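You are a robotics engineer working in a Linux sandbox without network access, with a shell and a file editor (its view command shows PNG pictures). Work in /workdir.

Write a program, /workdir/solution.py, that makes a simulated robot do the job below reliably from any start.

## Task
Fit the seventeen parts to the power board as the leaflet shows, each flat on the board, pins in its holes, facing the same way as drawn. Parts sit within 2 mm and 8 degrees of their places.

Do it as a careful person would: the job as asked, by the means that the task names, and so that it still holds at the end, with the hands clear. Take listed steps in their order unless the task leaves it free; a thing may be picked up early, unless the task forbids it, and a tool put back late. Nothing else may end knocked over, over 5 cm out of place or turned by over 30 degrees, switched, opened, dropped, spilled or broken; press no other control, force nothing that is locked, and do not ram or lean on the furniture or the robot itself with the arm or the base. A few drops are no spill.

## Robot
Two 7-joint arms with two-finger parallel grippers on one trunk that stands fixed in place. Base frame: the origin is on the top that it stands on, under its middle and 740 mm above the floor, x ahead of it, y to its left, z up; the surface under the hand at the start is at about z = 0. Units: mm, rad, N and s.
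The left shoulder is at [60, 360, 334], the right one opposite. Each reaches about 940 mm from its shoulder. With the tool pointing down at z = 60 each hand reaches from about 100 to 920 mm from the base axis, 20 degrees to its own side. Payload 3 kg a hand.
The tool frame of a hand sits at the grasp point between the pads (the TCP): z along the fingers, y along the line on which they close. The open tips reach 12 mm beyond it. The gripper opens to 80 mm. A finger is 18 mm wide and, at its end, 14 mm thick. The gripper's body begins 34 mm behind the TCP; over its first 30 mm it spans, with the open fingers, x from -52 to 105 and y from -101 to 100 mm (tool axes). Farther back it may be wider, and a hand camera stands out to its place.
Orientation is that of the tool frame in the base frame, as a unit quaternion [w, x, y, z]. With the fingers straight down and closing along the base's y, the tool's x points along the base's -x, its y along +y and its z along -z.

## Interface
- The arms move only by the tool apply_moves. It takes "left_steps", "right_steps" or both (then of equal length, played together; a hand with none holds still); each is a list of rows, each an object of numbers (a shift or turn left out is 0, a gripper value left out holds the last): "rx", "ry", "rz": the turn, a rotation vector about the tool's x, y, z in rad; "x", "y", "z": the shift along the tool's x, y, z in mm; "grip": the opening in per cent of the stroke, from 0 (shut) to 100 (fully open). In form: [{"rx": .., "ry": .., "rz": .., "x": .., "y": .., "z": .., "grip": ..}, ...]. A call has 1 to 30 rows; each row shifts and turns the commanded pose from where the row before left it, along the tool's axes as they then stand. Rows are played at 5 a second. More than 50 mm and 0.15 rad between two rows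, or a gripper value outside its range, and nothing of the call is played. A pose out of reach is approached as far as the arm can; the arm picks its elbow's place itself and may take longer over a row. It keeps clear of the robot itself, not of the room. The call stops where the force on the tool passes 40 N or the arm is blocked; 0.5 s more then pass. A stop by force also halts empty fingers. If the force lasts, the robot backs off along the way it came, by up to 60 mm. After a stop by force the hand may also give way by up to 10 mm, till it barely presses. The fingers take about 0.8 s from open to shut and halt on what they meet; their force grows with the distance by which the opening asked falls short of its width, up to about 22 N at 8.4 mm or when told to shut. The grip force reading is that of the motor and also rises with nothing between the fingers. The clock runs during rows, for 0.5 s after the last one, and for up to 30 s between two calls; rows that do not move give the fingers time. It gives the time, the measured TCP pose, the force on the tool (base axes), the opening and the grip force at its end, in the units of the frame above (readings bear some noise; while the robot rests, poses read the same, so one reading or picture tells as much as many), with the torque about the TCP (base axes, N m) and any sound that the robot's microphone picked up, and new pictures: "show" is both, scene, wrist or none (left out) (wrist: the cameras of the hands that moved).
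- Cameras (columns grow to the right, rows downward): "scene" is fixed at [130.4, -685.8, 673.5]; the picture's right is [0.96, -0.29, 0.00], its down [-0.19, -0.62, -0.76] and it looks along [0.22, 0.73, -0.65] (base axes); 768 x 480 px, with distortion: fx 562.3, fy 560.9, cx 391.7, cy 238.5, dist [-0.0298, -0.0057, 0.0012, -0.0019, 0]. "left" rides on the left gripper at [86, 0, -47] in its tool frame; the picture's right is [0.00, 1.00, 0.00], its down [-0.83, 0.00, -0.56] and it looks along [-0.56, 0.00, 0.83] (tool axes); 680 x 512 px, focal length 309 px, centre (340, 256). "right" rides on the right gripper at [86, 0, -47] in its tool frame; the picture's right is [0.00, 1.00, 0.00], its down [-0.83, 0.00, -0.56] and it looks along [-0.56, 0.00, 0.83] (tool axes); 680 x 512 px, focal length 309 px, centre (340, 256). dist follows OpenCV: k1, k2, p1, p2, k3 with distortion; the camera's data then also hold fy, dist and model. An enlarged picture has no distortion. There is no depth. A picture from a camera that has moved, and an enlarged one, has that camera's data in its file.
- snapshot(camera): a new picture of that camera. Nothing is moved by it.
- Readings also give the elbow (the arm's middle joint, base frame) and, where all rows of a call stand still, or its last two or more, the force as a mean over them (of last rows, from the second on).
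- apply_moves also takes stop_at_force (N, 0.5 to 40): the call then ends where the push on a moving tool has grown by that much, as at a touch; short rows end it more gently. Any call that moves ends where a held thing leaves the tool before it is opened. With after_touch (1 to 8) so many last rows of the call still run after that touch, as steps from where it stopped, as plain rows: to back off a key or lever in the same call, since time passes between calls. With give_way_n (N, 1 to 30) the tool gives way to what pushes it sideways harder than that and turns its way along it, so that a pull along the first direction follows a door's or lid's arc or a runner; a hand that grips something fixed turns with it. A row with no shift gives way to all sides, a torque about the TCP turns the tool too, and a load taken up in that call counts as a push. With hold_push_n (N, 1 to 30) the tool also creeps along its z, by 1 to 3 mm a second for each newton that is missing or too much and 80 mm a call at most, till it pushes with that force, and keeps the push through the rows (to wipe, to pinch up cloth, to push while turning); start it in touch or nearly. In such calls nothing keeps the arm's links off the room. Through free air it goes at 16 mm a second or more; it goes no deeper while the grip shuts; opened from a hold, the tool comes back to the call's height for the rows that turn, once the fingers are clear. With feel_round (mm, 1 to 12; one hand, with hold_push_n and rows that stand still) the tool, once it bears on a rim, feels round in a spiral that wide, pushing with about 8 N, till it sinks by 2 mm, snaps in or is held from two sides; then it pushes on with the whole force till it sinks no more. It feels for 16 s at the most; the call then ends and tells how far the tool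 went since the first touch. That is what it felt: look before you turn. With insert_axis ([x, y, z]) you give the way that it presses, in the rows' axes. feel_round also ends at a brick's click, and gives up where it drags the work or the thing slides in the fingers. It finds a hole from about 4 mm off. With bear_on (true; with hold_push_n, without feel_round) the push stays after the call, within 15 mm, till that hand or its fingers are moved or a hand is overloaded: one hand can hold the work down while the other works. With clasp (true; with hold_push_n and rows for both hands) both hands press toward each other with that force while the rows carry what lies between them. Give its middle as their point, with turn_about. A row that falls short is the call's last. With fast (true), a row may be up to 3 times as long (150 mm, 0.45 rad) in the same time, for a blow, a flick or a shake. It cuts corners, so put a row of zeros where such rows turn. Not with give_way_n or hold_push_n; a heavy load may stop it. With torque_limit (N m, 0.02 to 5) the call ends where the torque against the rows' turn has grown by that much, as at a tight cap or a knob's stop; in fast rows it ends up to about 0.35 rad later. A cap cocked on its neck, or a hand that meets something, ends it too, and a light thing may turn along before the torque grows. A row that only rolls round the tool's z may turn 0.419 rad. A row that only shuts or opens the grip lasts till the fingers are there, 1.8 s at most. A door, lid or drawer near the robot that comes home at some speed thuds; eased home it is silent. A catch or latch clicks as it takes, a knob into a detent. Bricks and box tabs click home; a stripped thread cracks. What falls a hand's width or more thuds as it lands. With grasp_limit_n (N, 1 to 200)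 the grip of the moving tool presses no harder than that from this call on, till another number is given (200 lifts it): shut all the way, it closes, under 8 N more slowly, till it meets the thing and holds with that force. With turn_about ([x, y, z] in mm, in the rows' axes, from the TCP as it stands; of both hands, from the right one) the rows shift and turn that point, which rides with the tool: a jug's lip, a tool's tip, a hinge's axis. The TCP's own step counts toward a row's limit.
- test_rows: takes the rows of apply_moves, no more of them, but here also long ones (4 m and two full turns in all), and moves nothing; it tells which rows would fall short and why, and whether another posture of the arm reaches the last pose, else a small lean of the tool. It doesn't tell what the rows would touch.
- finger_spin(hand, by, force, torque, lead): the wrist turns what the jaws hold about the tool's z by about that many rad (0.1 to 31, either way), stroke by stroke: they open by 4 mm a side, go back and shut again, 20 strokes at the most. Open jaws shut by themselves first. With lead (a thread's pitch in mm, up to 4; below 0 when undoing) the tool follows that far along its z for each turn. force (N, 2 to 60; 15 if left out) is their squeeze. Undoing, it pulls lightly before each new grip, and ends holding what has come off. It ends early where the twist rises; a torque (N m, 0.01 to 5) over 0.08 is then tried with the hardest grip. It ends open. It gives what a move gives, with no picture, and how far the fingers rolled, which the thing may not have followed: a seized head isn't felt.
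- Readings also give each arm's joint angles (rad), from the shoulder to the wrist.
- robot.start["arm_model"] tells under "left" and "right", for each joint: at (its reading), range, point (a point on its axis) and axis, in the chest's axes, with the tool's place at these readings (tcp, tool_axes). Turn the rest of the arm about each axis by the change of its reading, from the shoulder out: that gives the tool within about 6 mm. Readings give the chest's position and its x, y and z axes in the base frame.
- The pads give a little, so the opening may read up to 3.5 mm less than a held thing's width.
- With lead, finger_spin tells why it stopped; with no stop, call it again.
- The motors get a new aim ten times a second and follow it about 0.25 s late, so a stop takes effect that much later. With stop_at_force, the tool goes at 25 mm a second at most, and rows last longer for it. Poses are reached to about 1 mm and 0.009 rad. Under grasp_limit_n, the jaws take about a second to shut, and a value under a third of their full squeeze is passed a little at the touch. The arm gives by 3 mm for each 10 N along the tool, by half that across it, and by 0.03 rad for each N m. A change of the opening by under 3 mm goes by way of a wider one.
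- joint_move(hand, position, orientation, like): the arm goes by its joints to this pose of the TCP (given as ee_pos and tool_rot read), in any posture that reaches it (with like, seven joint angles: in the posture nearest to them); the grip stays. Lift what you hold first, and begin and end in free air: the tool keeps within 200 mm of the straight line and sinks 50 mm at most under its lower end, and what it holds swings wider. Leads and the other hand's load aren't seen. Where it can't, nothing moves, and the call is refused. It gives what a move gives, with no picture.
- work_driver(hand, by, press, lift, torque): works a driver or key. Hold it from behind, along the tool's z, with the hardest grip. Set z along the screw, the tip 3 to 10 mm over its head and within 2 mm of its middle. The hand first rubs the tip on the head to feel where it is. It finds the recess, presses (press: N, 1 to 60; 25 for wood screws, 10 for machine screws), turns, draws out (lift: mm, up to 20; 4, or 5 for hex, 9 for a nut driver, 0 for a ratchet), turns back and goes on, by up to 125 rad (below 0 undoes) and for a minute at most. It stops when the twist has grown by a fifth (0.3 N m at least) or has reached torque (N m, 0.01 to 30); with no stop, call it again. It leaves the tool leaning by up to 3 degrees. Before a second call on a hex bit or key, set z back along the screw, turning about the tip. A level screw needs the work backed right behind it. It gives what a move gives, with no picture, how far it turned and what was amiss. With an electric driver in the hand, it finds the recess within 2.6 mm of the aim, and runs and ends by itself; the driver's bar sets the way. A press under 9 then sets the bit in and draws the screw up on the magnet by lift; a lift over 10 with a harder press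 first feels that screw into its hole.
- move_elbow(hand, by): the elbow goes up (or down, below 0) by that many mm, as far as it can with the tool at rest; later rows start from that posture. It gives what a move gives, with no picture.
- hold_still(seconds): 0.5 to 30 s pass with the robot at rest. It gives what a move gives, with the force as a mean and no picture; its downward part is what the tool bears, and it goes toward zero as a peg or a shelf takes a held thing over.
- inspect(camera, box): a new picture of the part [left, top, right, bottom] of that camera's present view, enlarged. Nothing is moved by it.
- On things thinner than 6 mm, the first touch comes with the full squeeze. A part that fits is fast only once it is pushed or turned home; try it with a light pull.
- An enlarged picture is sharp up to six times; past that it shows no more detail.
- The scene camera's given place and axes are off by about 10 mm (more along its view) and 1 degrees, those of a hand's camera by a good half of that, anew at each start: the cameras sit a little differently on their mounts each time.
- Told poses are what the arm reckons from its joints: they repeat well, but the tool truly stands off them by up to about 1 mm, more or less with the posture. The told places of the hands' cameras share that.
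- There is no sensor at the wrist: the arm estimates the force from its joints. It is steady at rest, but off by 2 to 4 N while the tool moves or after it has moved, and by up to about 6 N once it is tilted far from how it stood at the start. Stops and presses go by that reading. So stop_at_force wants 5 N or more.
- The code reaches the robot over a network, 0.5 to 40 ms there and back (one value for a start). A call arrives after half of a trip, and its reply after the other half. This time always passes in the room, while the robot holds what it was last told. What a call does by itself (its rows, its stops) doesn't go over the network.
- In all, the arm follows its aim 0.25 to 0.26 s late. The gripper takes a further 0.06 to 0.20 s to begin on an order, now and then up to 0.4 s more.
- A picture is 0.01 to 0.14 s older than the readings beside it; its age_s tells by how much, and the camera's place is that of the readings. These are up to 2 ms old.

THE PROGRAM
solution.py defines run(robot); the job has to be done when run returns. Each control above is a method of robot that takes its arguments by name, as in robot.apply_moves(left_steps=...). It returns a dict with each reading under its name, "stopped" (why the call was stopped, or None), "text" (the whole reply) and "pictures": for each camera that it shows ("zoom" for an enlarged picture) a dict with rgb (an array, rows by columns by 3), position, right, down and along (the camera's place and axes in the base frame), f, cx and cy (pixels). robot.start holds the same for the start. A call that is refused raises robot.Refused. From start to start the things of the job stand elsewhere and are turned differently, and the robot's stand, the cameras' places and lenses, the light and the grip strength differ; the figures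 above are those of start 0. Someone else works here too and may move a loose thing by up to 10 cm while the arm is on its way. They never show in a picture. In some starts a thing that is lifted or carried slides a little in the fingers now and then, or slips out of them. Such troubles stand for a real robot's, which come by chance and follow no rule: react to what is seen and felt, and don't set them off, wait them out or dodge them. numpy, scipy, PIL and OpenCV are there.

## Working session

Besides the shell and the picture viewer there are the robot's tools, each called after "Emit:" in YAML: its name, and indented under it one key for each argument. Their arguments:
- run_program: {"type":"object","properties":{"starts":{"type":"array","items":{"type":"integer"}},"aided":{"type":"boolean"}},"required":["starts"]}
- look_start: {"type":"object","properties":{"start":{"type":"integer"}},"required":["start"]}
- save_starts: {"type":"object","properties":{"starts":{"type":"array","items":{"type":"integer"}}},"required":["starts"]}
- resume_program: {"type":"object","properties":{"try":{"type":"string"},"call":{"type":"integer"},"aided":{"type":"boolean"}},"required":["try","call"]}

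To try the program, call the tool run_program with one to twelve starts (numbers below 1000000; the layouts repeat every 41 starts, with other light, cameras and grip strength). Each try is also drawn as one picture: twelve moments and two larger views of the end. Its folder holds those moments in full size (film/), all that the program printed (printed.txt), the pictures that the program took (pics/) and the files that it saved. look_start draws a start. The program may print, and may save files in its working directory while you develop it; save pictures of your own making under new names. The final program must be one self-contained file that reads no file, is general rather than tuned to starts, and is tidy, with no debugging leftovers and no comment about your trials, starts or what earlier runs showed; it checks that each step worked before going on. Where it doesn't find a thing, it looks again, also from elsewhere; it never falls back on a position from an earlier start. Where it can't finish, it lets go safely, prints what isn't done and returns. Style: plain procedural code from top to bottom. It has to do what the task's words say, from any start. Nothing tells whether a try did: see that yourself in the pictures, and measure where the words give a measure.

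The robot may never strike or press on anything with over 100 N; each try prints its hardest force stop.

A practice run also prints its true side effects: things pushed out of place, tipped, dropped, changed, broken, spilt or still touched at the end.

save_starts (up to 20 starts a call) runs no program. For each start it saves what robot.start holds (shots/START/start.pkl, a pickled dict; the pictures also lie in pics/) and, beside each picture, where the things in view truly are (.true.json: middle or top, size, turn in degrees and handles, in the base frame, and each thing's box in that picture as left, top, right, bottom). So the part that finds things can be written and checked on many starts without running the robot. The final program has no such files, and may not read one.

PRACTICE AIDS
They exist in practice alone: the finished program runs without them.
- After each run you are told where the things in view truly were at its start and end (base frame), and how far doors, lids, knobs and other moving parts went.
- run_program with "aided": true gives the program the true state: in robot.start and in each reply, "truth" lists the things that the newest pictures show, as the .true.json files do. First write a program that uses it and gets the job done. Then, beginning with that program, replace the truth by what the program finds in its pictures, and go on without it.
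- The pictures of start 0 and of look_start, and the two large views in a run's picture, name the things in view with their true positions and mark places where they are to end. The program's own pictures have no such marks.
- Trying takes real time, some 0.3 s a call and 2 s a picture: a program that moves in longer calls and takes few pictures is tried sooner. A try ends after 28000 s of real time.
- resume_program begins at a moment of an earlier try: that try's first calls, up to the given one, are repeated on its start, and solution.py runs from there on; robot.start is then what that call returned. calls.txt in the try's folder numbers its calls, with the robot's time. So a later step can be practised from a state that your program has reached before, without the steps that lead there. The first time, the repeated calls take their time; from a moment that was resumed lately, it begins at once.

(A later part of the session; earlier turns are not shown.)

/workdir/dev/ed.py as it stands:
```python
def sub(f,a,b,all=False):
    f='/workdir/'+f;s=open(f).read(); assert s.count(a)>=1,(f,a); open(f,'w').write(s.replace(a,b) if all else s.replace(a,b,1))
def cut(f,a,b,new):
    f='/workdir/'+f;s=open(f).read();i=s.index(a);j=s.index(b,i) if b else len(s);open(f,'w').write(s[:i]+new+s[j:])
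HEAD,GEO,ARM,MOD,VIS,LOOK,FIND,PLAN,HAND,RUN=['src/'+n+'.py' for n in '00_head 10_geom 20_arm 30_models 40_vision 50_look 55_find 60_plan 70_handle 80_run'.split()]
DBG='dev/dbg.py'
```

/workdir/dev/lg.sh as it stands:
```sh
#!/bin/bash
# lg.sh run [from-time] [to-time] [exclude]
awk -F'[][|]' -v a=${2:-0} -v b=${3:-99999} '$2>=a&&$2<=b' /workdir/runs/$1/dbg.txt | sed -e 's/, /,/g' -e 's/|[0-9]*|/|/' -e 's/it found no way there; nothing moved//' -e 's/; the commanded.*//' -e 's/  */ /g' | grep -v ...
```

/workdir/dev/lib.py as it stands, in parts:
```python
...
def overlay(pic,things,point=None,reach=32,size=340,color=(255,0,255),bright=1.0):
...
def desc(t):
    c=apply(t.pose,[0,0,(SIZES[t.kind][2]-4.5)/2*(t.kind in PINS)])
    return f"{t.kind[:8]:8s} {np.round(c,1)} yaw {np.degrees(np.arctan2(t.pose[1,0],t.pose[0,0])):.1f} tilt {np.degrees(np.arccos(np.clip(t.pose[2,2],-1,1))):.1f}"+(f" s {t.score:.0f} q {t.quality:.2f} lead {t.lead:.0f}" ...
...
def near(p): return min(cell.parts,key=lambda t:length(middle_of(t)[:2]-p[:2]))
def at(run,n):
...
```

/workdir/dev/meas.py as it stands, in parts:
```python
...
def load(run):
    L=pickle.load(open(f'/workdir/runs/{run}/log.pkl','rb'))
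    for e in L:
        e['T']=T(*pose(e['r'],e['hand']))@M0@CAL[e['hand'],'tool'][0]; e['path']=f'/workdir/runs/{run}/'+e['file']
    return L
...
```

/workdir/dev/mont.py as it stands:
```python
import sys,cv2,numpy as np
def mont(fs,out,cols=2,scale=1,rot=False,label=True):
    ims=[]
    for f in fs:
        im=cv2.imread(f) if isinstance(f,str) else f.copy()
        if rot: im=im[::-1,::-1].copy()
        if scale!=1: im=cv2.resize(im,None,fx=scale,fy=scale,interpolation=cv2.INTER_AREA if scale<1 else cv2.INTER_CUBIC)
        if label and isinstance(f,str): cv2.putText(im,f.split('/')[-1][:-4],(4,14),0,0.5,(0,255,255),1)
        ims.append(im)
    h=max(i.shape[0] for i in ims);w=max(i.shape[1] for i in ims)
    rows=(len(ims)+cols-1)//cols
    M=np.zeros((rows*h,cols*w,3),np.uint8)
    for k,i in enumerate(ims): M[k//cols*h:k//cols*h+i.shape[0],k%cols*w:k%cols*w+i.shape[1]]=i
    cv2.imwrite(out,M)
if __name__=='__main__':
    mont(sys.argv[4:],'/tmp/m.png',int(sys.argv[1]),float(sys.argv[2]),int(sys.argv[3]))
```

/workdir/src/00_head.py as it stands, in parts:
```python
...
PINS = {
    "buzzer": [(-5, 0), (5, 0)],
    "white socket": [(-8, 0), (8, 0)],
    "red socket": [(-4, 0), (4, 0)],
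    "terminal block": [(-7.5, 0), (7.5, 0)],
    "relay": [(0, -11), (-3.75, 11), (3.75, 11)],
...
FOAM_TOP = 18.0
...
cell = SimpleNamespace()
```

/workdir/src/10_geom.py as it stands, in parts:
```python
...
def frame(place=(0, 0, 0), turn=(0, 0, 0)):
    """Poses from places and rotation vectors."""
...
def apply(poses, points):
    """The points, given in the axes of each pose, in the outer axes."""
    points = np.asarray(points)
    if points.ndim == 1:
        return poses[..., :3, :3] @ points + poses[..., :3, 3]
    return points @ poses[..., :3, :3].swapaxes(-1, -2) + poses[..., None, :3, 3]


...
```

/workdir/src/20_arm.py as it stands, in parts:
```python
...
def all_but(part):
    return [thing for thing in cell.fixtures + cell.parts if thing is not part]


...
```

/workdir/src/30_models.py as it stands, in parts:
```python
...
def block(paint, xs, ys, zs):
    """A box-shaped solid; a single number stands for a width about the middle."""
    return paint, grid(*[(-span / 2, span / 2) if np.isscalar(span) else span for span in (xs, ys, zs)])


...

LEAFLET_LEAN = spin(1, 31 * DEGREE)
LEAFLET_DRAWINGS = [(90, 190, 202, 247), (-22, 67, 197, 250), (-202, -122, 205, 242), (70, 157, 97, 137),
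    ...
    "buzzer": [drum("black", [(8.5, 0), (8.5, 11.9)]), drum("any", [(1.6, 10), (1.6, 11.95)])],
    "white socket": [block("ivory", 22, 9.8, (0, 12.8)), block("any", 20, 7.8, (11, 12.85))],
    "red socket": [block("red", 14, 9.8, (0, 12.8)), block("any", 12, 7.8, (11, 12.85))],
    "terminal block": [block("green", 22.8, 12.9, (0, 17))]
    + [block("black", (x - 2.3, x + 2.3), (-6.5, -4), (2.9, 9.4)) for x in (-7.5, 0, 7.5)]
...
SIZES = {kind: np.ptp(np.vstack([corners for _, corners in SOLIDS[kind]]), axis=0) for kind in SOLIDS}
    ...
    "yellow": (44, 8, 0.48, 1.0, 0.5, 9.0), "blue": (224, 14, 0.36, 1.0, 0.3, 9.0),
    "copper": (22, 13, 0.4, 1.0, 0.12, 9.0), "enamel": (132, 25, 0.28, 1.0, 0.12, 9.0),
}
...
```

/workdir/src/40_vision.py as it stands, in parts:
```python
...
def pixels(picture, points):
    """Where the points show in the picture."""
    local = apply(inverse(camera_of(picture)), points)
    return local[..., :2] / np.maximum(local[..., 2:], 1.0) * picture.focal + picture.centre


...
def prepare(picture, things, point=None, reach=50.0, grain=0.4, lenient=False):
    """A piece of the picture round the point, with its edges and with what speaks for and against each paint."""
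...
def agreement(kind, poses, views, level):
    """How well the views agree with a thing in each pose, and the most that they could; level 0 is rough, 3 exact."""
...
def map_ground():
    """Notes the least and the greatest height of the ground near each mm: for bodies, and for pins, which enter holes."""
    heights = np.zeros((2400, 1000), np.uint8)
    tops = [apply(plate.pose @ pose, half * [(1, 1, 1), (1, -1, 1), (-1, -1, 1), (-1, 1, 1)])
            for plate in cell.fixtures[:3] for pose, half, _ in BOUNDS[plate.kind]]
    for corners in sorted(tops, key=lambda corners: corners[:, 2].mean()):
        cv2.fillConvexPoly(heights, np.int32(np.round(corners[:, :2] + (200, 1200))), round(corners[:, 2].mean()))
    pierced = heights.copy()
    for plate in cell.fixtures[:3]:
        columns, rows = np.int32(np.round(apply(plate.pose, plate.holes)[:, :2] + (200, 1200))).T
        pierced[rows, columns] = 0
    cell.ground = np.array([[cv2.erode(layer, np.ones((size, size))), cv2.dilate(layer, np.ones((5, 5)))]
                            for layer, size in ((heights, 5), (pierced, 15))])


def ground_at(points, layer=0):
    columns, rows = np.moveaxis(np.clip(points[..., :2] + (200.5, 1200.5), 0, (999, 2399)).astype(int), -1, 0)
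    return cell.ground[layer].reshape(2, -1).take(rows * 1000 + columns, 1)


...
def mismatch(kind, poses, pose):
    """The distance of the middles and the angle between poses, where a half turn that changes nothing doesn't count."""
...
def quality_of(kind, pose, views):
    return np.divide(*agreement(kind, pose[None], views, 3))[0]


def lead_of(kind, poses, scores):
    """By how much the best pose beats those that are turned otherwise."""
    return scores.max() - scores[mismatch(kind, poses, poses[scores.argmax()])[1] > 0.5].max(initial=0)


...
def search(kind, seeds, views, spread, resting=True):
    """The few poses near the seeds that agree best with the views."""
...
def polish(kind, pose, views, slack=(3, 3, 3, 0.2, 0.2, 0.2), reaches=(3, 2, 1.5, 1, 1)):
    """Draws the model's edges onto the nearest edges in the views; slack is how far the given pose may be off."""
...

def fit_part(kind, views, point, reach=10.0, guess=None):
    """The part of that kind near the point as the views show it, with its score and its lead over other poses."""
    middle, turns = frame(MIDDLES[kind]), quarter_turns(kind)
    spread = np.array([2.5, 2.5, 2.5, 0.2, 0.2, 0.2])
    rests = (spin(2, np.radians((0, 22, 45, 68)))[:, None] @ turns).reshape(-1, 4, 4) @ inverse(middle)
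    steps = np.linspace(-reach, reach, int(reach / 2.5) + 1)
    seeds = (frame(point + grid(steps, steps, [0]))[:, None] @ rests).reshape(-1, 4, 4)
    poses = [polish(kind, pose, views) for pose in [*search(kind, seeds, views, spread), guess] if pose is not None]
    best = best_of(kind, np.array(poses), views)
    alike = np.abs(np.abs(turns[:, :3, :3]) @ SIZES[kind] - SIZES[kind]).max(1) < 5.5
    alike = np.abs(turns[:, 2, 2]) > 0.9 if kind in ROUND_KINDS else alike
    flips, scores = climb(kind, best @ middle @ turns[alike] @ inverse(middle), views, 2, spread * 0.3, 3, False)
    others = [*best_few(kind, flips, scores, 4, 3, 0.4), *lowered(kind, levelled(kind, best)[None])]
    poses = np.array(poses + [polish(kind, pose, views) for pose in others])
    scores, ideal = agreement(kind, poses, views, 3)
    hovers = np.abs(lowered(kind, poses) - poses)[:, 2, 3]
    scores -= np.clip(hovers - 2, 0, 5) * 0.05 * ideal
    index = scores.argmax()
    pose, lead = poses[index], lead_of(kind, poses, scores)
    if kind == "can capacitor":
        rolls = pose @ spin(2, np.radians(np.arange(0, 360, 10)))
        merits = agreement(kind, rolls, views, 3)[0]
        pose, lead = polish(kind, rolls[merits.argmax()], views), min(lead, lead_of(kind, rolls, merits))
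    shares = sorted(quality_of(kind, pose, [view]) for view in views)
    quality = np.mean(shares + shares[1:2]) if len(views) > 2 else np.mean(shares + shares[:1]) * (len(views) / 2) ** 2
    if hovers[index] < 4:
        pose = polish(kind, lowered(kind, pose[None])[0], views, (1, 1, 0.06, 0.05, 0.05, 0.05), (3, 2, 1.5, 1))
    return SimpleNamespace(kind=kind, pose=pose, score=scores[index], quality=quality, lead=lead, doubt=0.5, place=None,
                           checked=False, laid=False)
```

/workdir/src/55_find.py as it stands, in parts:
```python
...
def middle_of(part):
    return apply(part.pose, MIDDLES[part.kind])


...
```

View /tmp/m.png

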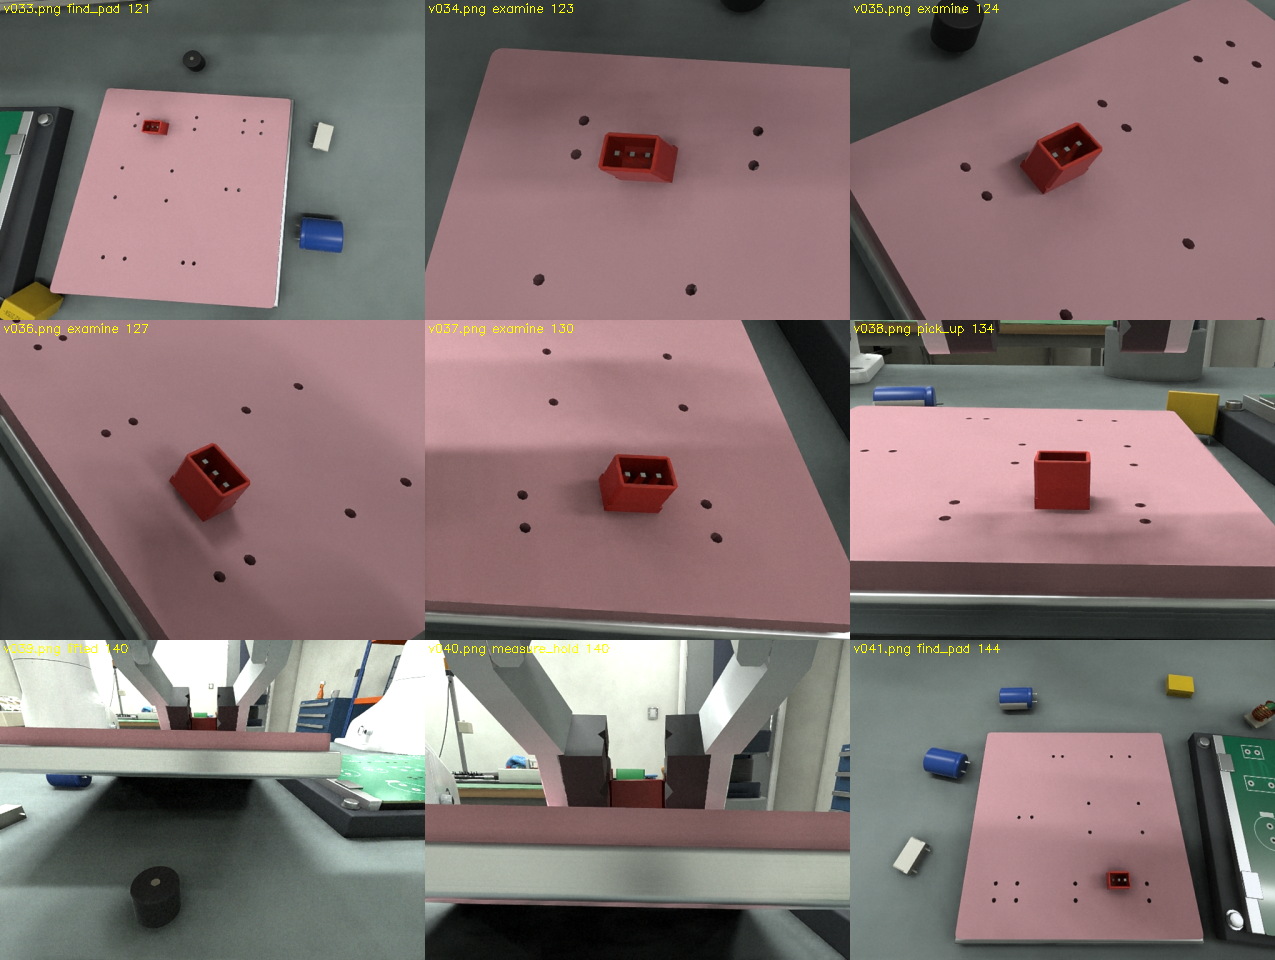

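```bash
cd /workdir; cat > /tmp/a.py <<'E'
exec(open('/workdir/dev/lib.py').read())
ims=[]
pics=[at('016_start2',n) for n in (34,35,36,37)]
p=np.array([371,-109,24.]);part=near(p)
views=[prepare(q,all_but(part),p,42) for q in pics]
pose=polish('red socket',frame((371,-109,18),(0,0,np.radians(-94))),views)
t=SimpleNamespace(kind='red socket',pose=pose);print(desc(t))
for q in pics: ims.append(overlay(q,[t],p,14,330,bright=1.6))
# white socket standing
L=pickle.load(open('/workdir/runs/014_start7/log.pkl','rb'))
ns=[i for i,e in enumerate(L) if e['tag']=='examine' and np.linalg.norm(e['point'][:2]-(228,-165))<15];print(ns)
pics=[at('014_start7',n) for n in ns[:4]]
p=pics[0].e['point'];part=near(p);print(desc(part))
views=[prepare(q,all_but(part),p,42) for q in pics]
t=fit_part('white socket',views,p);print(desc(t))
for q in pics: ims.append(overlay(q,[t],middle_of(t),16,330,bright=1.0))
while len(ims)<8: ims.append(ims[0]*0)
cv2.imwrite('/tmp/m.png',np.vstack([np.hstack(ims[:4]),np.hstack(ims[4:8])]))
E
python3 /tmp/a.py
```

```text
red sock [ 371.6 -109.1   21.3] yaw -93.7 tilt 0.7
[39, 40]
white so [ 228.4 -164.1   22.6] yaw 40.8 tilt 2.9
white so [ 228.3 -164.8   22.1] yaw 39.7 tilt 0.5 s 83 q 0.60 lead 26
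```

View /tmp/m.png

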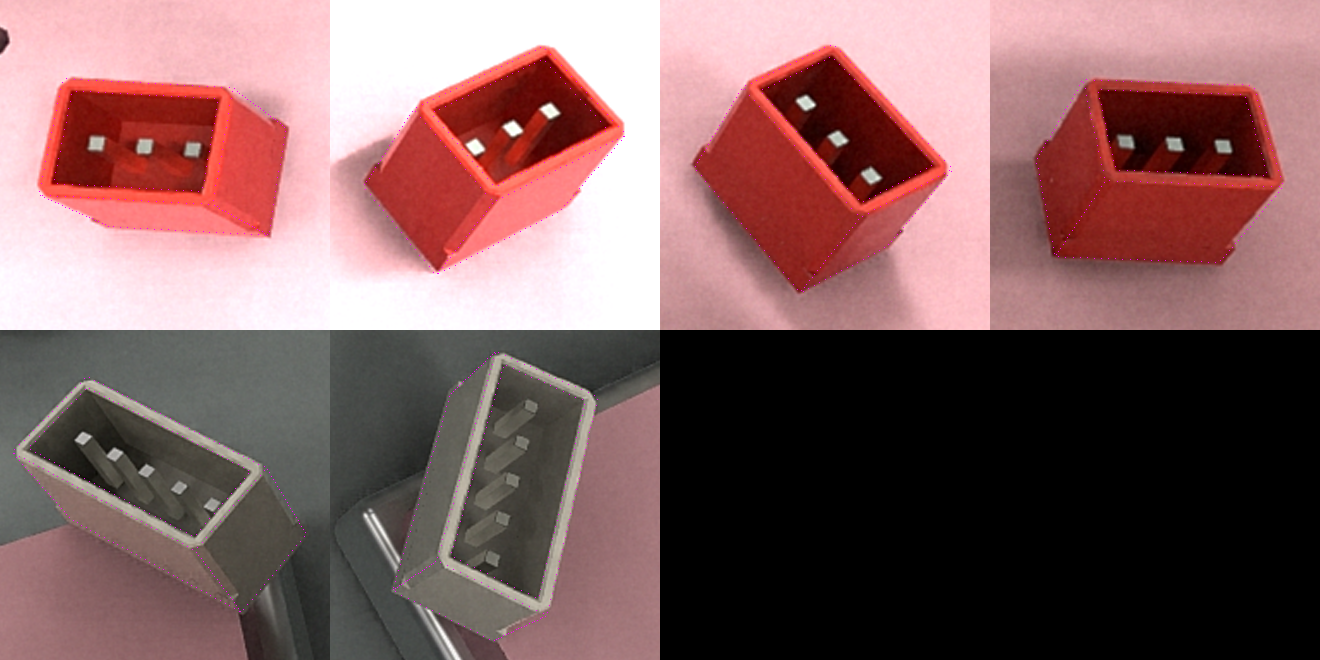

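```bash
cd /workdir; cat dev/t3.py; cat dev/t5.py; cat > dev/t8.py <<'E'
# t8.py kindregex out runs... : refit all examine sequences
exec(open('/workdir/dev/lib.py').read())
import re
res={}
for run in sorted(sum([[os.path.basename(r) for r in glob.glob(f'/workdir/runs/{g}*')] for g in sys.argv[3:]],[])):
    if not os.path.exists(f'/workdir/runs/{run}/log.pkl'): continue
    L=pickle.load(open(f'/workdir/runs/{run}/log.pkl','rb'));groups={}
    for i,e in enumerate(L):
        if e['tag']=='examine': groups.setdefault(tuple(np.round(e['point'],3)),[]).append(i)
    for p,ns in groups.items():
        p=np.array(p);at(run,ns[0]);part=near(p)
        if not re.search(sys.argv[1],part.kind) or len(ns)<2: continue
        pics=[at(run,n) for n in ns[:4]];part=near(p);cell.random=np.random.default_rng(0)
        views=[prepare(q,all_but(part),p,42,lenient=ground_at(p)[1]>20) for q in pics]
        t=fit_part(part.kind,views,p,8,part.pose);res[run,ns[0]]=(t.kind,t.pose,t.quality,t.lead,len(views))
pickle.dump(res,open(sys.argv[2],'wb'));print(len(res))
E
cat > dev/c8.py <<'E'
exec(open('/workdir/dev/lib.py').read())
A,B=[pickle.load(open(f,'rb')) for f in sys.argv[1:3]]
for kind in PINS:
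    K=[k for k in A if k in B and A[k][0]==kind and max(A[k][2],B[k][2])>.2]
    if not K: continue
    print(kind,len(K),'q',*[np.quantile([X[k][2] for k in K],[.1,.5]) for X in(A,B)],'lead',*[np.quantile([X[k][3] for k in K],[.1,.5]).round() for X in(A,B)])
    for k in K:
        d,a=mismatch(kind,A[k][1],B[k][1])
        if d>1.5 or a>.2: print('  ',k,*[f"[{desc(SimpleNamespace(kind=kind,pose=X[k][1]))[9:]} q{X[k][2]:.2f} l{X[k][3]:.0f}]" for X in(A,B)])
E
time python3 dev/t8.py socket /tmp/s0.pkl 014 016
```

```text
exec(open('/workdir/dev/lib.py').read())
from multiprocessing import Pool
NV=int(sys.argv[1]);KINDS=sys.argv[2:]
def one(s):
    P=loadrun(RUNS[s]);out=[];rng=np.random.default_rng(s)
    tags=[];[fit_pad_holes(p,[q for q in P if q.tag=='tile']) for p in cell.fixtures[1:3]];map_ground()
    for p in P:
        if isinstance(p.tag,dict) and p.tag not in tags: tags.append(p.tag)
    K=pickle.load(open(f'/tmp/known{s}.pkl','rb')) if os.path.exists(f'/tmp/known{s}.pkl') else []
    for t in tags:
        k=NAME[t['name']];c=np.array(t['centre'])+rng.normal(size=3)*[2,2,1]
        if KINDS and not any(k.startswith(x) for x in KINDS): continue
        ps=[p for p in P if p.tag==t][:NV]
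        if not ps or (s,t['centre'][0]) in((2,434),(10,417)): continue
        t0=time.time();V=[prepare(p,cell.fixtures+[o for o in K if length(apply(o.pose,MIDDLES[o.kind])-c)>14],c,40) for p in ps];f=fit_part(k,V,c,6);dt=time.time()-t0
        d,ti,y=errs(f,t);bad=length(d)>3 or abs(ti)>6 or abs(y)>7
        out.append(dict(s=s,t=t,f=f,d=d,ti=ti,y=y,bad=bad,dt=dt,files=[p.file for p in ps],ims=[label(overlay(p,[f],c,size=230,reach=SIZES[k].max()*.6+9,bright=1.3),f'{s} {p.file[1:4]} q{f.quality:.2f} l{f.lead:.0f}') for p in ps]))
    return out
R=sum(Pool(2).map(one,range(12),1),[])
pickle.dump(R,open('/tmp/t3.pkl','wb'))
for k in PINS:
    r=[x for x in R if x['f'].kind==k];g=[x for x in r if not x['bad']]
    if g: print(f"{k:15s} {len(g)}/{len(r)} dt {np.mean([x['dt'] for x in r]):.2f} d",np.mean([x['d'] for x in g],0),np.std([x['d'] for x in g],0),'tilt/yaw',np.sqrt(np.mean([[x['ti']**2,x['y']**2] for x in g],0)),'q',np.quantile([x['f'].quality for x in g],[0,.5]),'lead',np.quantile([x['f'].lead for x in g],[0,.2,.5]).round())
B=[x for x in R if x['bad']]
for x in B[:18]: print(x['s'],desc(x['f']),'| err',x['d'].round(1),round(x['ti']),round(x['y']))
if B: mont([i for x in B[:15] for i in x['ims'][:2]],'/tmp/m.png',6)
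exec(open('/workdir/dev/lib.py').read())
from multiprocessing import Pool
def one(s):
    P=loadrun(RUNS[s]);T=[p for p in P if p.tag=='tile'];tr=[];cell.refuted=[]
    for p in P:
        if isinstance(p.tag,dict) and p.tag not in tr: tr.append(p.tag)
    t0=time.time();[fit_pad_holes(p,T) for p in cell.fixtures[1:3]];map_ground();spot_parts(T,0.06);msg=[]
    for t in tr:
        fs=[f for f in cell.parts if f.kind==NAME[t['name']] and length(middle_of(f)-t['centre'])<15]
        if not fs: msg.append(('MISS',t['name'],t['centre']));continue
        d,ti,y=errs(fs[0],t)
        if length(d)>3 or abs(ti)>8 or abs(y)>8: msg.append((t['name'],d.round().tolist(),round(ti),round(y),round(float(fs[0].quality),2),round(fs[0].lead)))
    w=min(cell.parts,key=lambda f:f.quality)
    print(s,len(cell.parts),round(time.time()-t0),w.kind,round(w.quality,2),msg,flush=True)
    pickle.dump((cell.fixtures,cell.parts),open(f'/tmp/parts{s}.pkl','wb'))
Pool(2).map(one,range(12),1)
87
real	0m33.663s
user	0m31.875s
sys	0m0.326s
```

```bash
cd /workdir; grep -n -A16 "def fit_pad_holes" /tmp/src_bak2/*.py | cut -d- -f3- | head -20; cat > /tmp/a.py <<'E'
exec(open('/workdir/dev/lib.py').read())
pics=[at('016_start2',n) for n in (34,35,36,37)]
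p=np.array([371,-109,24.]);part=near(p)
views=[prepare(q,all_but(part),p,42) for q in pics]
pose=polish('red socket',frame((371,-109,18),(0,0,np.radians(-94))),views)
for z in np.arange(8,13,.5):
    print(z,[round(np.mean([cv2.getRectSubPix(q.rgb[...,1].copy(),(7,7),tuple(pixels(q,apply(pose,np.array([x*s,0,z]))))).mean() for q in pics for s in(-1,0,1)])) for x in (3.6,3.8,4,4.2)])
E
python3 /tmp/a.py
```

```text
/tmp/src_bak2/50_look.py:122:def fit_pad_holes(pad, pictures):
    """Finds which kit's holes a pad has and just where they lie, from the picture that shows it best."""
    picture = min(pictures, key=lambda picture: length(pixels(picture, pad.pose[:3, 3]) - (340, 256)))
    kits = [SimpleNamespace(kind="pad", pose=pad.pose, holes=holes_for(kit)) for kit in KITS]
    poses, counts = zip(*[fit_holes(picture, kit, (3, 3, 0.1, 1e-4, 1e-4, 0.03)) for kit in kits])
    if max(counts) > 5:
        pad.pose, pad.holes = poses[np.argmax(counts)], kits[np.argmax(counts)].holes


def fit_fixture(kind, views, about, xs, ys, yaws):
    """The best fit of a fixture among level poses about the given one."""
    choices = grid(xs, ys, [0], [0], [0], np.radians(yaws))
    poses = search(kind, about @ frame(choices[:, :3], choices[:, 3:]), views, np.array([10, 10, 0, 0, 0, 0.08]))
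    pose = polish(kind, poses[0], views, (9, 9, 0.01, 1e-5, 1e-5, 0.1))
    return SimpleNamespace(kind=kind, pose=pose, holes=holes_for(PLACES if kind == "board" else []),
                           doubt=3.0 if kind == "leaflet" else 0.5)

8.0 [20, 21, 22, 23]
8.5 [18, 18, 18, 19]
9.0 [20, 19, 19, 20]
9.5 [28, 27, 27, 28]
10.0 [43, 44, 44, 45]
10.5 [66, 69, 70, 70]
11.0 [85, 93, 96, 93]
11.5 [86, 94, 96, 91]
12.0 [68, 71, 71, 69]
12.5 [41, 41, 41, 40]
```

```bash
cd /workdir; sed -n '122,129p' /tmp/src_bak2/50_look.py >> dev/lib.py; python3 - <<'E'
exec(open('/workdir/dev/ed.py').read())
sub(MOD,'''    "white socket": [block("ivory", 22, 9.8, (0, 12.8)), block("any", 20, 7.8, (11, 12.85))],
    "red socket": [block("red", 14, 9.8, (0, 12.8)), block("any", 12, 7.8, (11, 12.85))],
''','''    "white socket": housing("ivory", 5),
    "red socket": housing("red", 3),
''')
sub(MOD,'''LEAFLET_LEAN = spin''','''def housing(paint, posts):
    """The solids of a socket: an open box with a row of posts, of which the bright tops show."""
    half, corners = np.array([2 * posts + 1, 4.9]), [(1, 1), (1, -1), (-1, -1), (-1, 1), (1, 1)]
    walls = [(paint, np.array([(*(half - inset) * corner, height) for corner in pair
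                               for inset, height in ((0.2, 0.3), (0, 12.8), (0.9, 12.8))]))
             for pair in itertools.pairwise(corners)]
    tops = [block("pin", (x - 0.55, x + 0.55), 1.1, (11.1, 11.2)) for x in range(2 - 2 * posts, 2 * posts, 4)]
    return [block(paint, *(2 * half - 0.2), (0, 9.5)), block("any", *(2 * half - 1), (9, 10.6))] + walls + tops


LEAFLET_LEAN = spin''')
E
python3 dev/t8.py socket /tmp/s1.pkl 014 016; python3 dev/c8.py /tmp/s0.pkl /tmp/s1.pkl
```

```text
87
white socket 27 q [0.53 0.62] [0.45 0.56] lead [ 7. 27.] [ 7. 21.]
   ('014_start6', 62) [[286.5 -74.1  29.2] yaw -90.0 tilt 1.0 q0.58 l5] [[286.4 -74.   33.7] yaw -90.7 tilt 178.6 q0.50 l9]
   ('014_start6', 195) [[468.3 -34.2  10.9] yaw 90.8 tilt 165.7 q0.20 l5] [[468.  -31.9   9.8] yaw 90.6 tilt 163.8 q0.20 l8]
red socket 53 q [0.5  0.58] [0.41 0.59] lead [16. 24.] [ 2. 26.]
   ('014_start3', 92) [[ 188.  -318.1    5.2] yaw 64.0 tilt 92.4 q0.66 l23] [[ 185.8 -316.3    6. ] yaw 62.8 tilt 93.7 q0.40 l2]
   ('014_start4', 60) [[ 180.  -237.4    8.8] yaw 142.7 tilt 179.2 q0.61 l21] [[ 181.3 -238.3    7.2] yaw 106.8 tilt 91.3 q0.42 l1]
   ('014_start4', 65) [[ 180.7 -237.4    9.2] yaw -36.5 tilt 175.6 q0.53 l18] [[ 182.1 -238.5    7.4] yaw 147.1 tilt 78.0 q0.39 l2]
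   ('014_start4', 67) [[ 180.3 -238.6    9. ] yaw 142.4 tilt 176.0 q0.41 l20] [[ 181.4 -234.6    6. ] yaw -37.1 tilt 93.5 q0.28 l4]
   ('014_start4', 69) [[ 180.2 -237.6    8.8] yaw -37.0 tilt 179.1 q0.57 l16] [[ 181.9 -238.7    7.3] yaw -36.2 tilt 78.9 q0.43 l4]
   ('014_start4', 79) [[ 180.1 -237.2    8.8] yaw -36.1 tilt 179.8 q0.58 l21] [[ 181.9 -238.4    7.6] yaw 149.5 tilt 79.1 q0.42 l2]
   ('014_start4', 84) [[ 180.5 -236.8    8.9] yaw -35.9 tilt 178.1 q0.53 l17] [[ 182.2 -238.     7.7] yaw 146.8 tilt 77.8 q0.39 l1]
```

```bash
cd /workdir; cat > dev/v8.py <<'E'
# v8.py A.pkl B.pkl run:n ... : overlays
exec(open('/workdir/dev/lib.py').read())
A,B=[pickle.load(open(f,'rb')) for f in sys.argv[1:3]];rows=[]
for a in sys.argv[3:]:
    run,n=a.split(':');n=int(n);k=(run,n);pics=[at(run,n+i) for i in range(A[k][4])];p=pics[0].e['point'];part=near(p)
    views=[prepare(q,all_but(part),p,42,lenient=ground_at(p)[1]>20) for q in pics]
    T=[SimpleNamespace(kind=X[k][0],pose=X[k][1]) for X in(A,B)]
    print(a,agreement(T[0].kind,np.array([t.pose for t in T]),views,3))
    rows.append(np.hstack([overlay(q,[t],middle_of(T[0]),SIZES[t.kind].max()*.6+5,280,(255,255,0),bright=1.3) for t in T for q in pics[:2]]))
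cv2.imwrite('/tmp/m.png',np.vstack(rows))
E
python3 dev/v8.py /tmp/s0.pkl /tmp/s1.pkl 014_start6:62 014_start3:92 014_start4:60
```

```text
014_start6:62 (array([46.01, 75.07]), array([234.45, 177.75]))
014_start3:92 (array([65.  , 75.16]), array([181.45, 187.47]))
014_start4:60 (array([73.73, 68.  ]), array([129.32, 166.31]))
```

View /tmp/m.png

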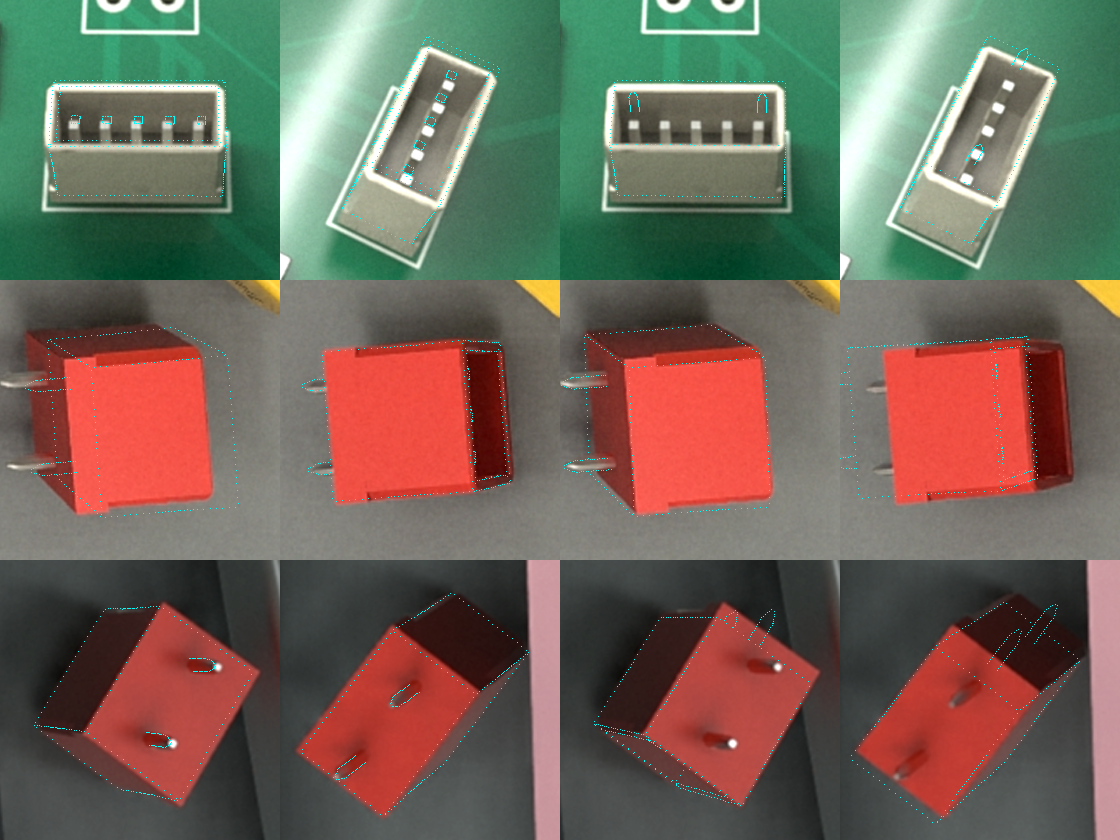

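```bash
cd /workdir; python3 - <<'E'
exec(open('/workdir/dev/ed.py').read())
sub(MOD,'''    "white socket": housing("ivory", 5),
    "red socket": housing("red", 3),
''','''    "white socket": [block("ivory", 22, 9.8, (0, 12.8)), block("dim ivory", 20.2, 8, (11, 12.85))],
    "red socket": [block("red", 14, 9.8, (0, 12.8)), block("dim red", 12.2, 8, (11, 12.85))],
''')
cut(MOD,'def housing(','LEAFLET_LEAN = spin','')
sub(MOD,'''    "copper": (22,''','''    "dim ivory": (42, 60, 0.06, 0.35, 0.2, 9.0), "dim red": (3, 12, 0.5, 1.0, 0.05, 1.4),
    "copper": (22,''')
E
grep -n -B3 "^LEAFLET_LEAN" src/30_models.py
python3 dev/t8.py socket /tmp/s1.pkl 014 016; python3 dev/c8.py /tmp/s0.pkl /tmp/s1.pkl; python3 -c "
import pickle
for f in 's0','s1':
  A=pickle.load(open(f'/tmp/{f}.pkl','rb'));print([(k[0][2:],k[1],v[0][0],round(v[3]),round(v[1][2,3],1)) for k,v in A.items() if abs(v[1][2,2])>.9])"
```

```text
29-    return paint, np.vstack([block(paint, *span)[1] for span in spans])
30-
31-
32:LEAFLET_LEAN = spin(1, 31 * DEGREE)
87
white socket 28 q [0.5  0.62] [0.51 0.63] lead [ 5. 27.] [15. 29.]
   ('014_start0', 41) [[224.9 147.9   9.4] yaw -116.6 tilt 160.9 q0.65 l8] [[226.1 147.2   8.2] yaw 64.7 tilt 16.3 q0.47 l11]
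   ('014_start6', 141) [[287.1 -74.3  34. ] yaw -90.5 tilt 178.6 q0.44 l1] [[286.9 -74.2  29.3] yaw -92.1 tilt 0.5 q0.55 l32]
   ('014_start6', 195) [[468.3 -34.2  10.8] yaw 90.8 tilt 165.7 q0.20 l5] [[473.  -16.5   6.1] yaw 91.1 tilt 75.1 q0.22 l13]
   ('014_start6', 201) [[471.1 -34.8   5.9] yaw -90.3 tilt 73.2 q0.17 l2] [[471.3 -36.5   6.3] yaw -89.6 tilt 72.9 q0.23 l16]
red socket 53 q [0.5  0.58] [0.49 0.59] lead [16. 24.] [16. 26.]
   ('016_start2', 34) [[ 371.4 -109.2   26.5] yaw -93.6 tilt 177.7 q0.50 l8] [[ 371.6 -109.1   21.3] yaw -93.6 tilt 0.5 q0.69 l7]
[('4_start0', 41, 'w', 8, np.float64(13.3)), ('4_start1', 45, 'w', 27, np.float64(13.2)), ('4_start10', 39, 'w', 43, np.float64(12.9)), ('4_start11', 43, 'w', 30, np.float64(13.2)), ('4_start3', 45, 'w', 37, np.float64(12.9)), ('4_start4', 31, 'w', 28, np.float64(12.8)), ('4_start4', 52, 'r', 27, np.float64(12.9)), ('4_start4', 54, 'r', 24, np.float64(12.8)), ('4_start4', 56, 'r', 16, np.float64(12.9)), ('4_start4', 60, 'r', 21, np.float64(13.0)), ('4_start4', 65, 'r', 18, np.float64(13.4)), ('4_start4', 67, 'r', 20, np.float64(13.1)), ('4_start4', 69, 'r', 16, np.float64(12.9)), ('4_start4', 74, 'r', 19, np.float64(13.0)), ('4_start4', 79, 'r', 21, np.float64(13.0)), ('4_start4', 84, 'r', 17, np.float64(13.0)), ('4_start4', 89, 'r', 21, np.float64(13.0)), ('4_start4', 94, 'r', 17, np.float64(12.9)), ('4_start5', 39, 'w', 35, np.float64(12.8)), ('4_start5', 51, 'r', 19, np.float64(12.9)), ('4_start6', 51, 'w', 34, np.float64(13.0)), ('4_start6', 62, 'w', 5, np.float64(25.1)), ('4_start6', 112, 'w', -7, np.float64(4.8)), ('4_start6', 141, 'w', 1, np.float64(38.1)), ('4_start6', 167, 'w', 12, np.float64(4.2)), ('4_start6', 195, 'w', 5, np.float64(14.9)), ('4_start7', 39, 'w', 27, np.float64(17.9)), ('4_start8',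 39, 'w', 39, np.float64(13.1)), ('4_start9', 51, 'w', 29, np.float64(13.0)), ('6_start2', 34, 'r', 8, np.float64(30.7))]
[('4_start0', 41, 'w', 11, np.float64(4.2)), ('4_start1', 45, 'w', 24, np.float64(13.2)), ('4_start10', 39, 'w', 39, np.float64(12.9)), ('4_start11', 43, 'w', 24, np.float64(13.2)), ('4_start3', 45, 'w', 38, np.float64(12.9)), ('4_start4', 31, 'w', 24, np.float64(12.9)), ('4_start4', 52, 'r', 22, np.float64(12.9)), ('4_start4', 54, 'r', 21, np.float64(12.8)), ('4_start4', 56, 'r', 12, np.float64(12.8)), ('4_start4', 60, 'r', 19, np.float64(12.9)), ('4_start4', 65, 'r', 17, np.float64(13.4)), ('4_start4', 67, 'r', 20, np.float64(13.1)), ('4_start4', 69, 'r', 16, np.float64(12.9)), ('4_start4', 74, 'r', 20, np.float64(13.0)), ('4_start4', 79, 'r', 19, np.float64(13.0)), ('4_start4', 84, 'r', 18, np.float64(13.0)), ('4_start4', 89, 'r', 17, np.float64(13.0)), ('4_start4', 94, 'r', 17, np.float64(13.0)), ('4_start5', 39, 'w', 35, np.float64(12.8)), ('4_start5', 51, 'r', 19, np.float64(12.9)), ('4_start6', 51, 'w', 31, np.float64(13.0)), ('4_start6', 62, 'w', 36, np.float64(25.1)), ('4_start6', 141, 'w', 32, np.float64(25.1)), ('4_start7', 39, 'w', 54, np.float64(17.9)), ('4_start8', 39, 'w', 30, np.float64(13.1)), ('4_start9', 51, 'w', 14, np.float64(13.0)), ('6_start2', 34, 'r', 7, np.float64(17.1))]
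```

```bash
cd /workdir; python3 dev/v8.py /tmp/s0.pkl /tmp/s1.pkl 014_start0:41 014_start9:51 014_start6:141
```

```text
014_start0:41 (array([103.59,  45.49]), array([159.18, 178.93]))
014_start9:51 (array([71.34, 71.63]), array([165.08, 165.08]))
014_start6:141 (array([55.76, 91.67]), array([165.13, 182.46]))
```

View /tmp/m.png

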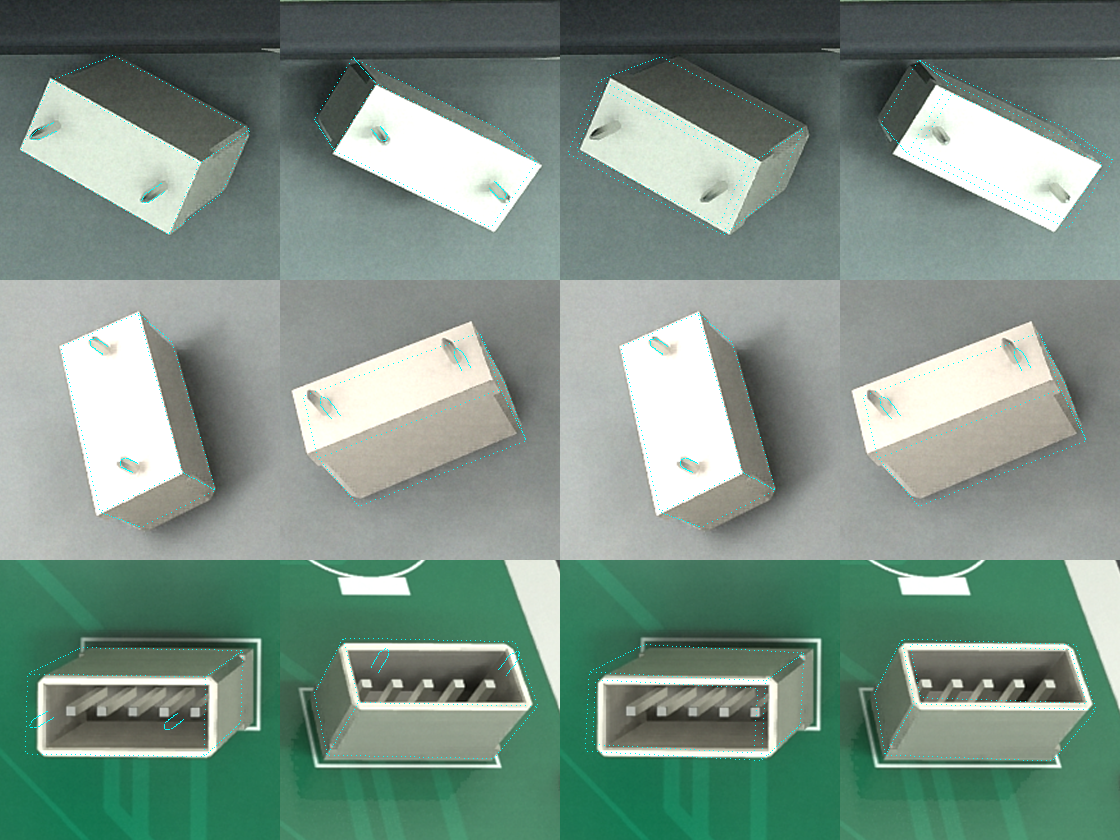

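```bash
cd /workdir; (time python3 dev/t8.py . /tmp/a0.pkl 014 016) 2>&1 | grep -v '^$' | head -2 & sleep 3; python3 - <<'E'
exec(open('/workdir/dev/ed.py').read())
sub(VIS,'''    scores, ideal = agreement(kind, poses, views, 3)
    hovers =''','''    merits = np.array([view_merits(kind, pose, views) for pose in poses])
    scores, ideal = merits.mean(1).T
    hovers =''')
sub(VIS,'''        merits = agreement(kind, rolls, views, 3)[0]
        pose, lead = polish(kind, rolls[merits.argmax()], views), min(lead, lead_of(kind, rolls, merits))
    shares = sorted(quality_of(kind, pose, [view]) for view in views)
''','''        rolled = agreement(kind, rolls, views, 3)[0]
        pose, lead = polish(kind, rolls[rolled.argmax()], views), min(lead, lead_of(kind, rolls, rolled))
    shares = sorted(np.divide(*merits[index].T))
''')
sub(VIS,'''def fit_part(''','''def view_merits(kind, pose, views):
    """Each view's agreement with the pose, and the most that it could be, where each view may be off by about a mm."""
    shifted = [polish(kind, pose, [view], (0.1, 0.1, 0.1, 1e-3, 1e-3, 1e-3), (3, 2, 1)) for view in views]
    return [np.ravel(agreement(kind, own[None], [view], 3)) for own, view in zip(shifted, views)]


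def fit_part(''')
sub(VIS,'''    pierced = heights.copy()
    for plate in cell.fixtures[:3]:
        columns, rows = np.int32(np.round(apply(plate.pose, plate.holes)[:, :2] + (200, 1200))).T
        pierced[rows, columns] = 0
''','''    pierced = np.where(heights == FOAM_TOP, heights - 2, heights)
    for plate in cell.fixtures[:3]:
        columns, rows = np.int32(np.round(apply(plate.pose, plate.holes)[:, :2] + (200, 1200))).T
        pierced[rows, columns] = 0
''')
E
(time python3 dev/t8.py . /tmp/a1.pkl 014 016) 2>&1 | grep -v '^$' | head -2; wait; python3 dev/c8.py /tmp/a0.pkl /tmp/a1.pkl | cut -c1-190
```

```text
446
real	3m19.693s
446
real	4m41.028s
buzzer 20 q [0.61 0.8 ] [0.68 0.83] lead [21. 30.] [26. 34.]
   ('014_start6', 43) [[ 387.2 -212.5   26.1] yaw -148.6 tilt 1.3 q0.83 l29] [[ 387.2 -212.5   24.5] yaw -75.4 tilt 2.1 q0.87 l27]
white socket 28 q [0.51 0.63] [0.54 0.66] lead [15. 29.] [22. 31.]
red socket 53 q [0.49 0.59] [0.55 0.65] lead [16. 26.] [19. 29.]
   ('016_start2', 34) [[ 371.6 -109.1   21.3] yaw -93.6 tilt 0.5 q0.69 l7] [[ 371.1 -108.8   24.5] yaw -93.5 tilt 2.5 q0.70 l22]
terminal block 123 q [0.59 0.7 ] [0.67 0.73] lead [22. 44.] [24. 46.]
   ('014_start1', 84) [[161.4 464.3   6.7] yaw 23.5 tilt 90.2 q0.52 l44] [[162.8 464.9   7. ] yaw 23.1 tilt 90.6 q0.75 l67]
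relay 95 q [0.44 0.6 ] [0.46 0.66] lead [17. 79.] [17. 85.]
choke 9 q [0.42 0.49] [0.47 0.5 ] lead [134. 159.] [146. 162.]
film capacitor 55 q [0.53 0.77] [0.55 0.82] lead [15. 20.] [14. 20.]
transformer 13 q [0.39 0.52] [0.45 0.52] lead [21. 39.] [20. 39.]
can capacitor 15 q [0.68 0.76] [0.71 0.77] lead [16. 28.] [17. 30.]
heat sink 18 q [0.46 0.54] [0.55 0.56] lead [14. 24.] [13. 23.]
```

```bash
cd /workdir; python3 - <<'E'
exec(open('/workdir/dev/ed.py').read())
sub(VIS,'''    pierced = np.where(heights == FOAM_TOP, heights - 2, heights)
    for plate in cell.fixtures[:3]:
        columns, rows = np.int32(np.round(apply(plate.pose, plate.holes)[:, :2] + (200, 1200))).T
        pierced[rows, columns] = 0
''','''    pierced = heights * (heights != FOAM_TOP)
    for board in cell.fixtures[:1]:
        columns, rows = np.int32(np.round(apply(board.pose, board.holes)[:, :2] + (200, 1200))).T
        pierced[rows, columns] = 0
''')
sub(VIS,"for bodies, and for pins, which enter holes.","for bodies, and for pins, which sink in.")
E
python3 dev/t8.py 'relay|sock|buzz' /tmp/b1.pkl 014 016 & python3 dev/t8.py 'term|choke|cap|trans|sink' /tmp/b2.pkl 014 016; wait; for b in b1 b2; do python3 dev/c8.py /tmp/a1.pkl /tmp/$b.pkl | cut -c1-190; done
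```

```text
207
239
buzzer 20 q [0.68 0.83] [0.68 0.83] lead [26. 34.] [18. 34.]
   ('014_start6', 43) [[ 387.2 -212.5   24.5] yaw -75.4 tilt 2.1 q0.87 l27] [[ 388.2 -212.5   22. ] yaw -76.6 tilt 3.7 q0.87 l15]
white socket 28 q [0.54 0.66] [0.54 0.65] lead [22. 31.] [22. 31.]
red socket 53 q [0.55 0.65] [0.55 0.65] lead [19. 29.] [19. 30.]
   ('016_start2', 34) [[ 371.1 -108.8   24.5] yaw -93.5 tilt 2.5 q0.70 l22] [[ 371.6 -109.1   21.9] yaw -93.5 tilt 0.4 q0.71 l31]
relay 95 q [0.46 0.66] [0.46 0.66] lead [17. 85.] [17. 85.]
terminal block 123 q [0.67 0.73] [0.67 0.73] lead [24. 46.] [25. 46.]
choke 9 q [0.47 0.5 ] [0.47 0.5 ] lead [146. 162.] [146. 162.]
film capacitor 55 q [0.55 0.82] [0.55 0.82] lead [14. 20.] [14. 20.]
transformer 13 q [0.45 0.52] [0.45 0.52] lead [20. 39.] [20. 39.]
can capacitor 15 q [0.71 0.77] [0.71 0.77] lead [17. 30.] [17. 30.]
heat sink 18 q [0.55 0.56] [0.55 0.56] lead [13. 23.] [13. 23.]
```

```bash
cd /workdir; python3 -c "
import pickle
A,B=[pickle.load(open(f'/tmp/{f}.pkl','rb')) for f in('a1','b1')]
print([(k,round(A[k][3]),round(v[3]),v[1][2,2:].round(1).tolist()) for k,v in B.items() if v[3]<A[k][3]-5])"; python3 dev/v8.py /tmp/a1.pkl /tmp/b1.pkl 014_start6:43; dev/lg.sh 014_start6 100 200 xxx 150 | head -30
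```

```text
[(('014_start11', 220), 92, 81, [1.0, 17.6]), (('014_start6', 43), 27, 15, [1.0, 18.3])]
014_start6:43 (array([81.58, 73.35]), array([135.88, 136.58]))
[122|33] examine True r red so[187,-334,5]t91y86 q0.59 l31 moved [1.0,6.0] 
[124|33] find_way NONE right [0.02,0.09,-0.12,2.86,-0.07,0.78,-0.04] [0.44,0.4,-0.59,2.82,-2.52,-0.42,-0.71] [ 279.6 -391.4 58.5] [ 186.9 -336.9 53.9]
[124|33] pick_up False #80 lay2 c17.0 w14/14 t-20,-3>-19 q[] w28.3
[124|33] -- move 81 heat s[193,386,9]t88y-85
[139|35] examine True l heat s[192,386,7]t89y-85 q0.70 l26 moved [2.0,3.0] ERR[-0.9,-1.0,0.3]t-1y0
[141|35] REFUSED 91 joint_move left [-0.97,0.55,1.01,2.68,2.49,-0.51,-1.95] [-0.74,0.46,0.73,2.75,2.52,-0.47,-2.45] [208.0,388.0,54.0]
[141|35] pick_up False #89 lay2 c17.0 w35/35 t20,-0>19 q[] w49.0
[141|35] -- move 91 buzzer[239,-251,12]t3y26
[153|37] examine True l buzzer[238,-251,10]t0y35 q0.62 l28 moved [2.0,3.0] ERR[-0.3,0.0,0.2]t0y-80
[154|37] find_way NONE left [1.14,0.77,0.04,1.65,0.41,0.73,1.39] [-2.51,-0.87,-2.49,1.74,-0.17,0.83,-1.86] [ 300.4 -284.1 66.1] [ 236.1 -251.2 58. ]
[154|37] pick_up False #98 BOARD c9.0 w17/17 t-23,-0>-23 l0 q[] w31.1
[154|37] -- move 99 buzzer[238,-251,10]t0y35
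[170|41] examine True r buzzer[239,-251,10]t1y-26 q0.45 l11 moved [1.0,1.0] ERR[0.8,-0.4,0.2]t1y39
[180|42] pick_up True #109 lay1 c12.1 w17/17 t11,-1>11 q[0.52] w15.7
[180|43] measure_hold [0.58,0.61,0.62] [-0.3,0.2,0.2,-12.1,0.3,61.8] ERR[1.2,-0.9,-0.4]t0y-24
[180|43] plan_end lay1 c10.0 w16/16 t12,-0>11
[191|43] set_down True buzzer[388,-213,28]t0y-79
[191|43] -- move 126 buzzer[388,-213,28]t0y-79
```

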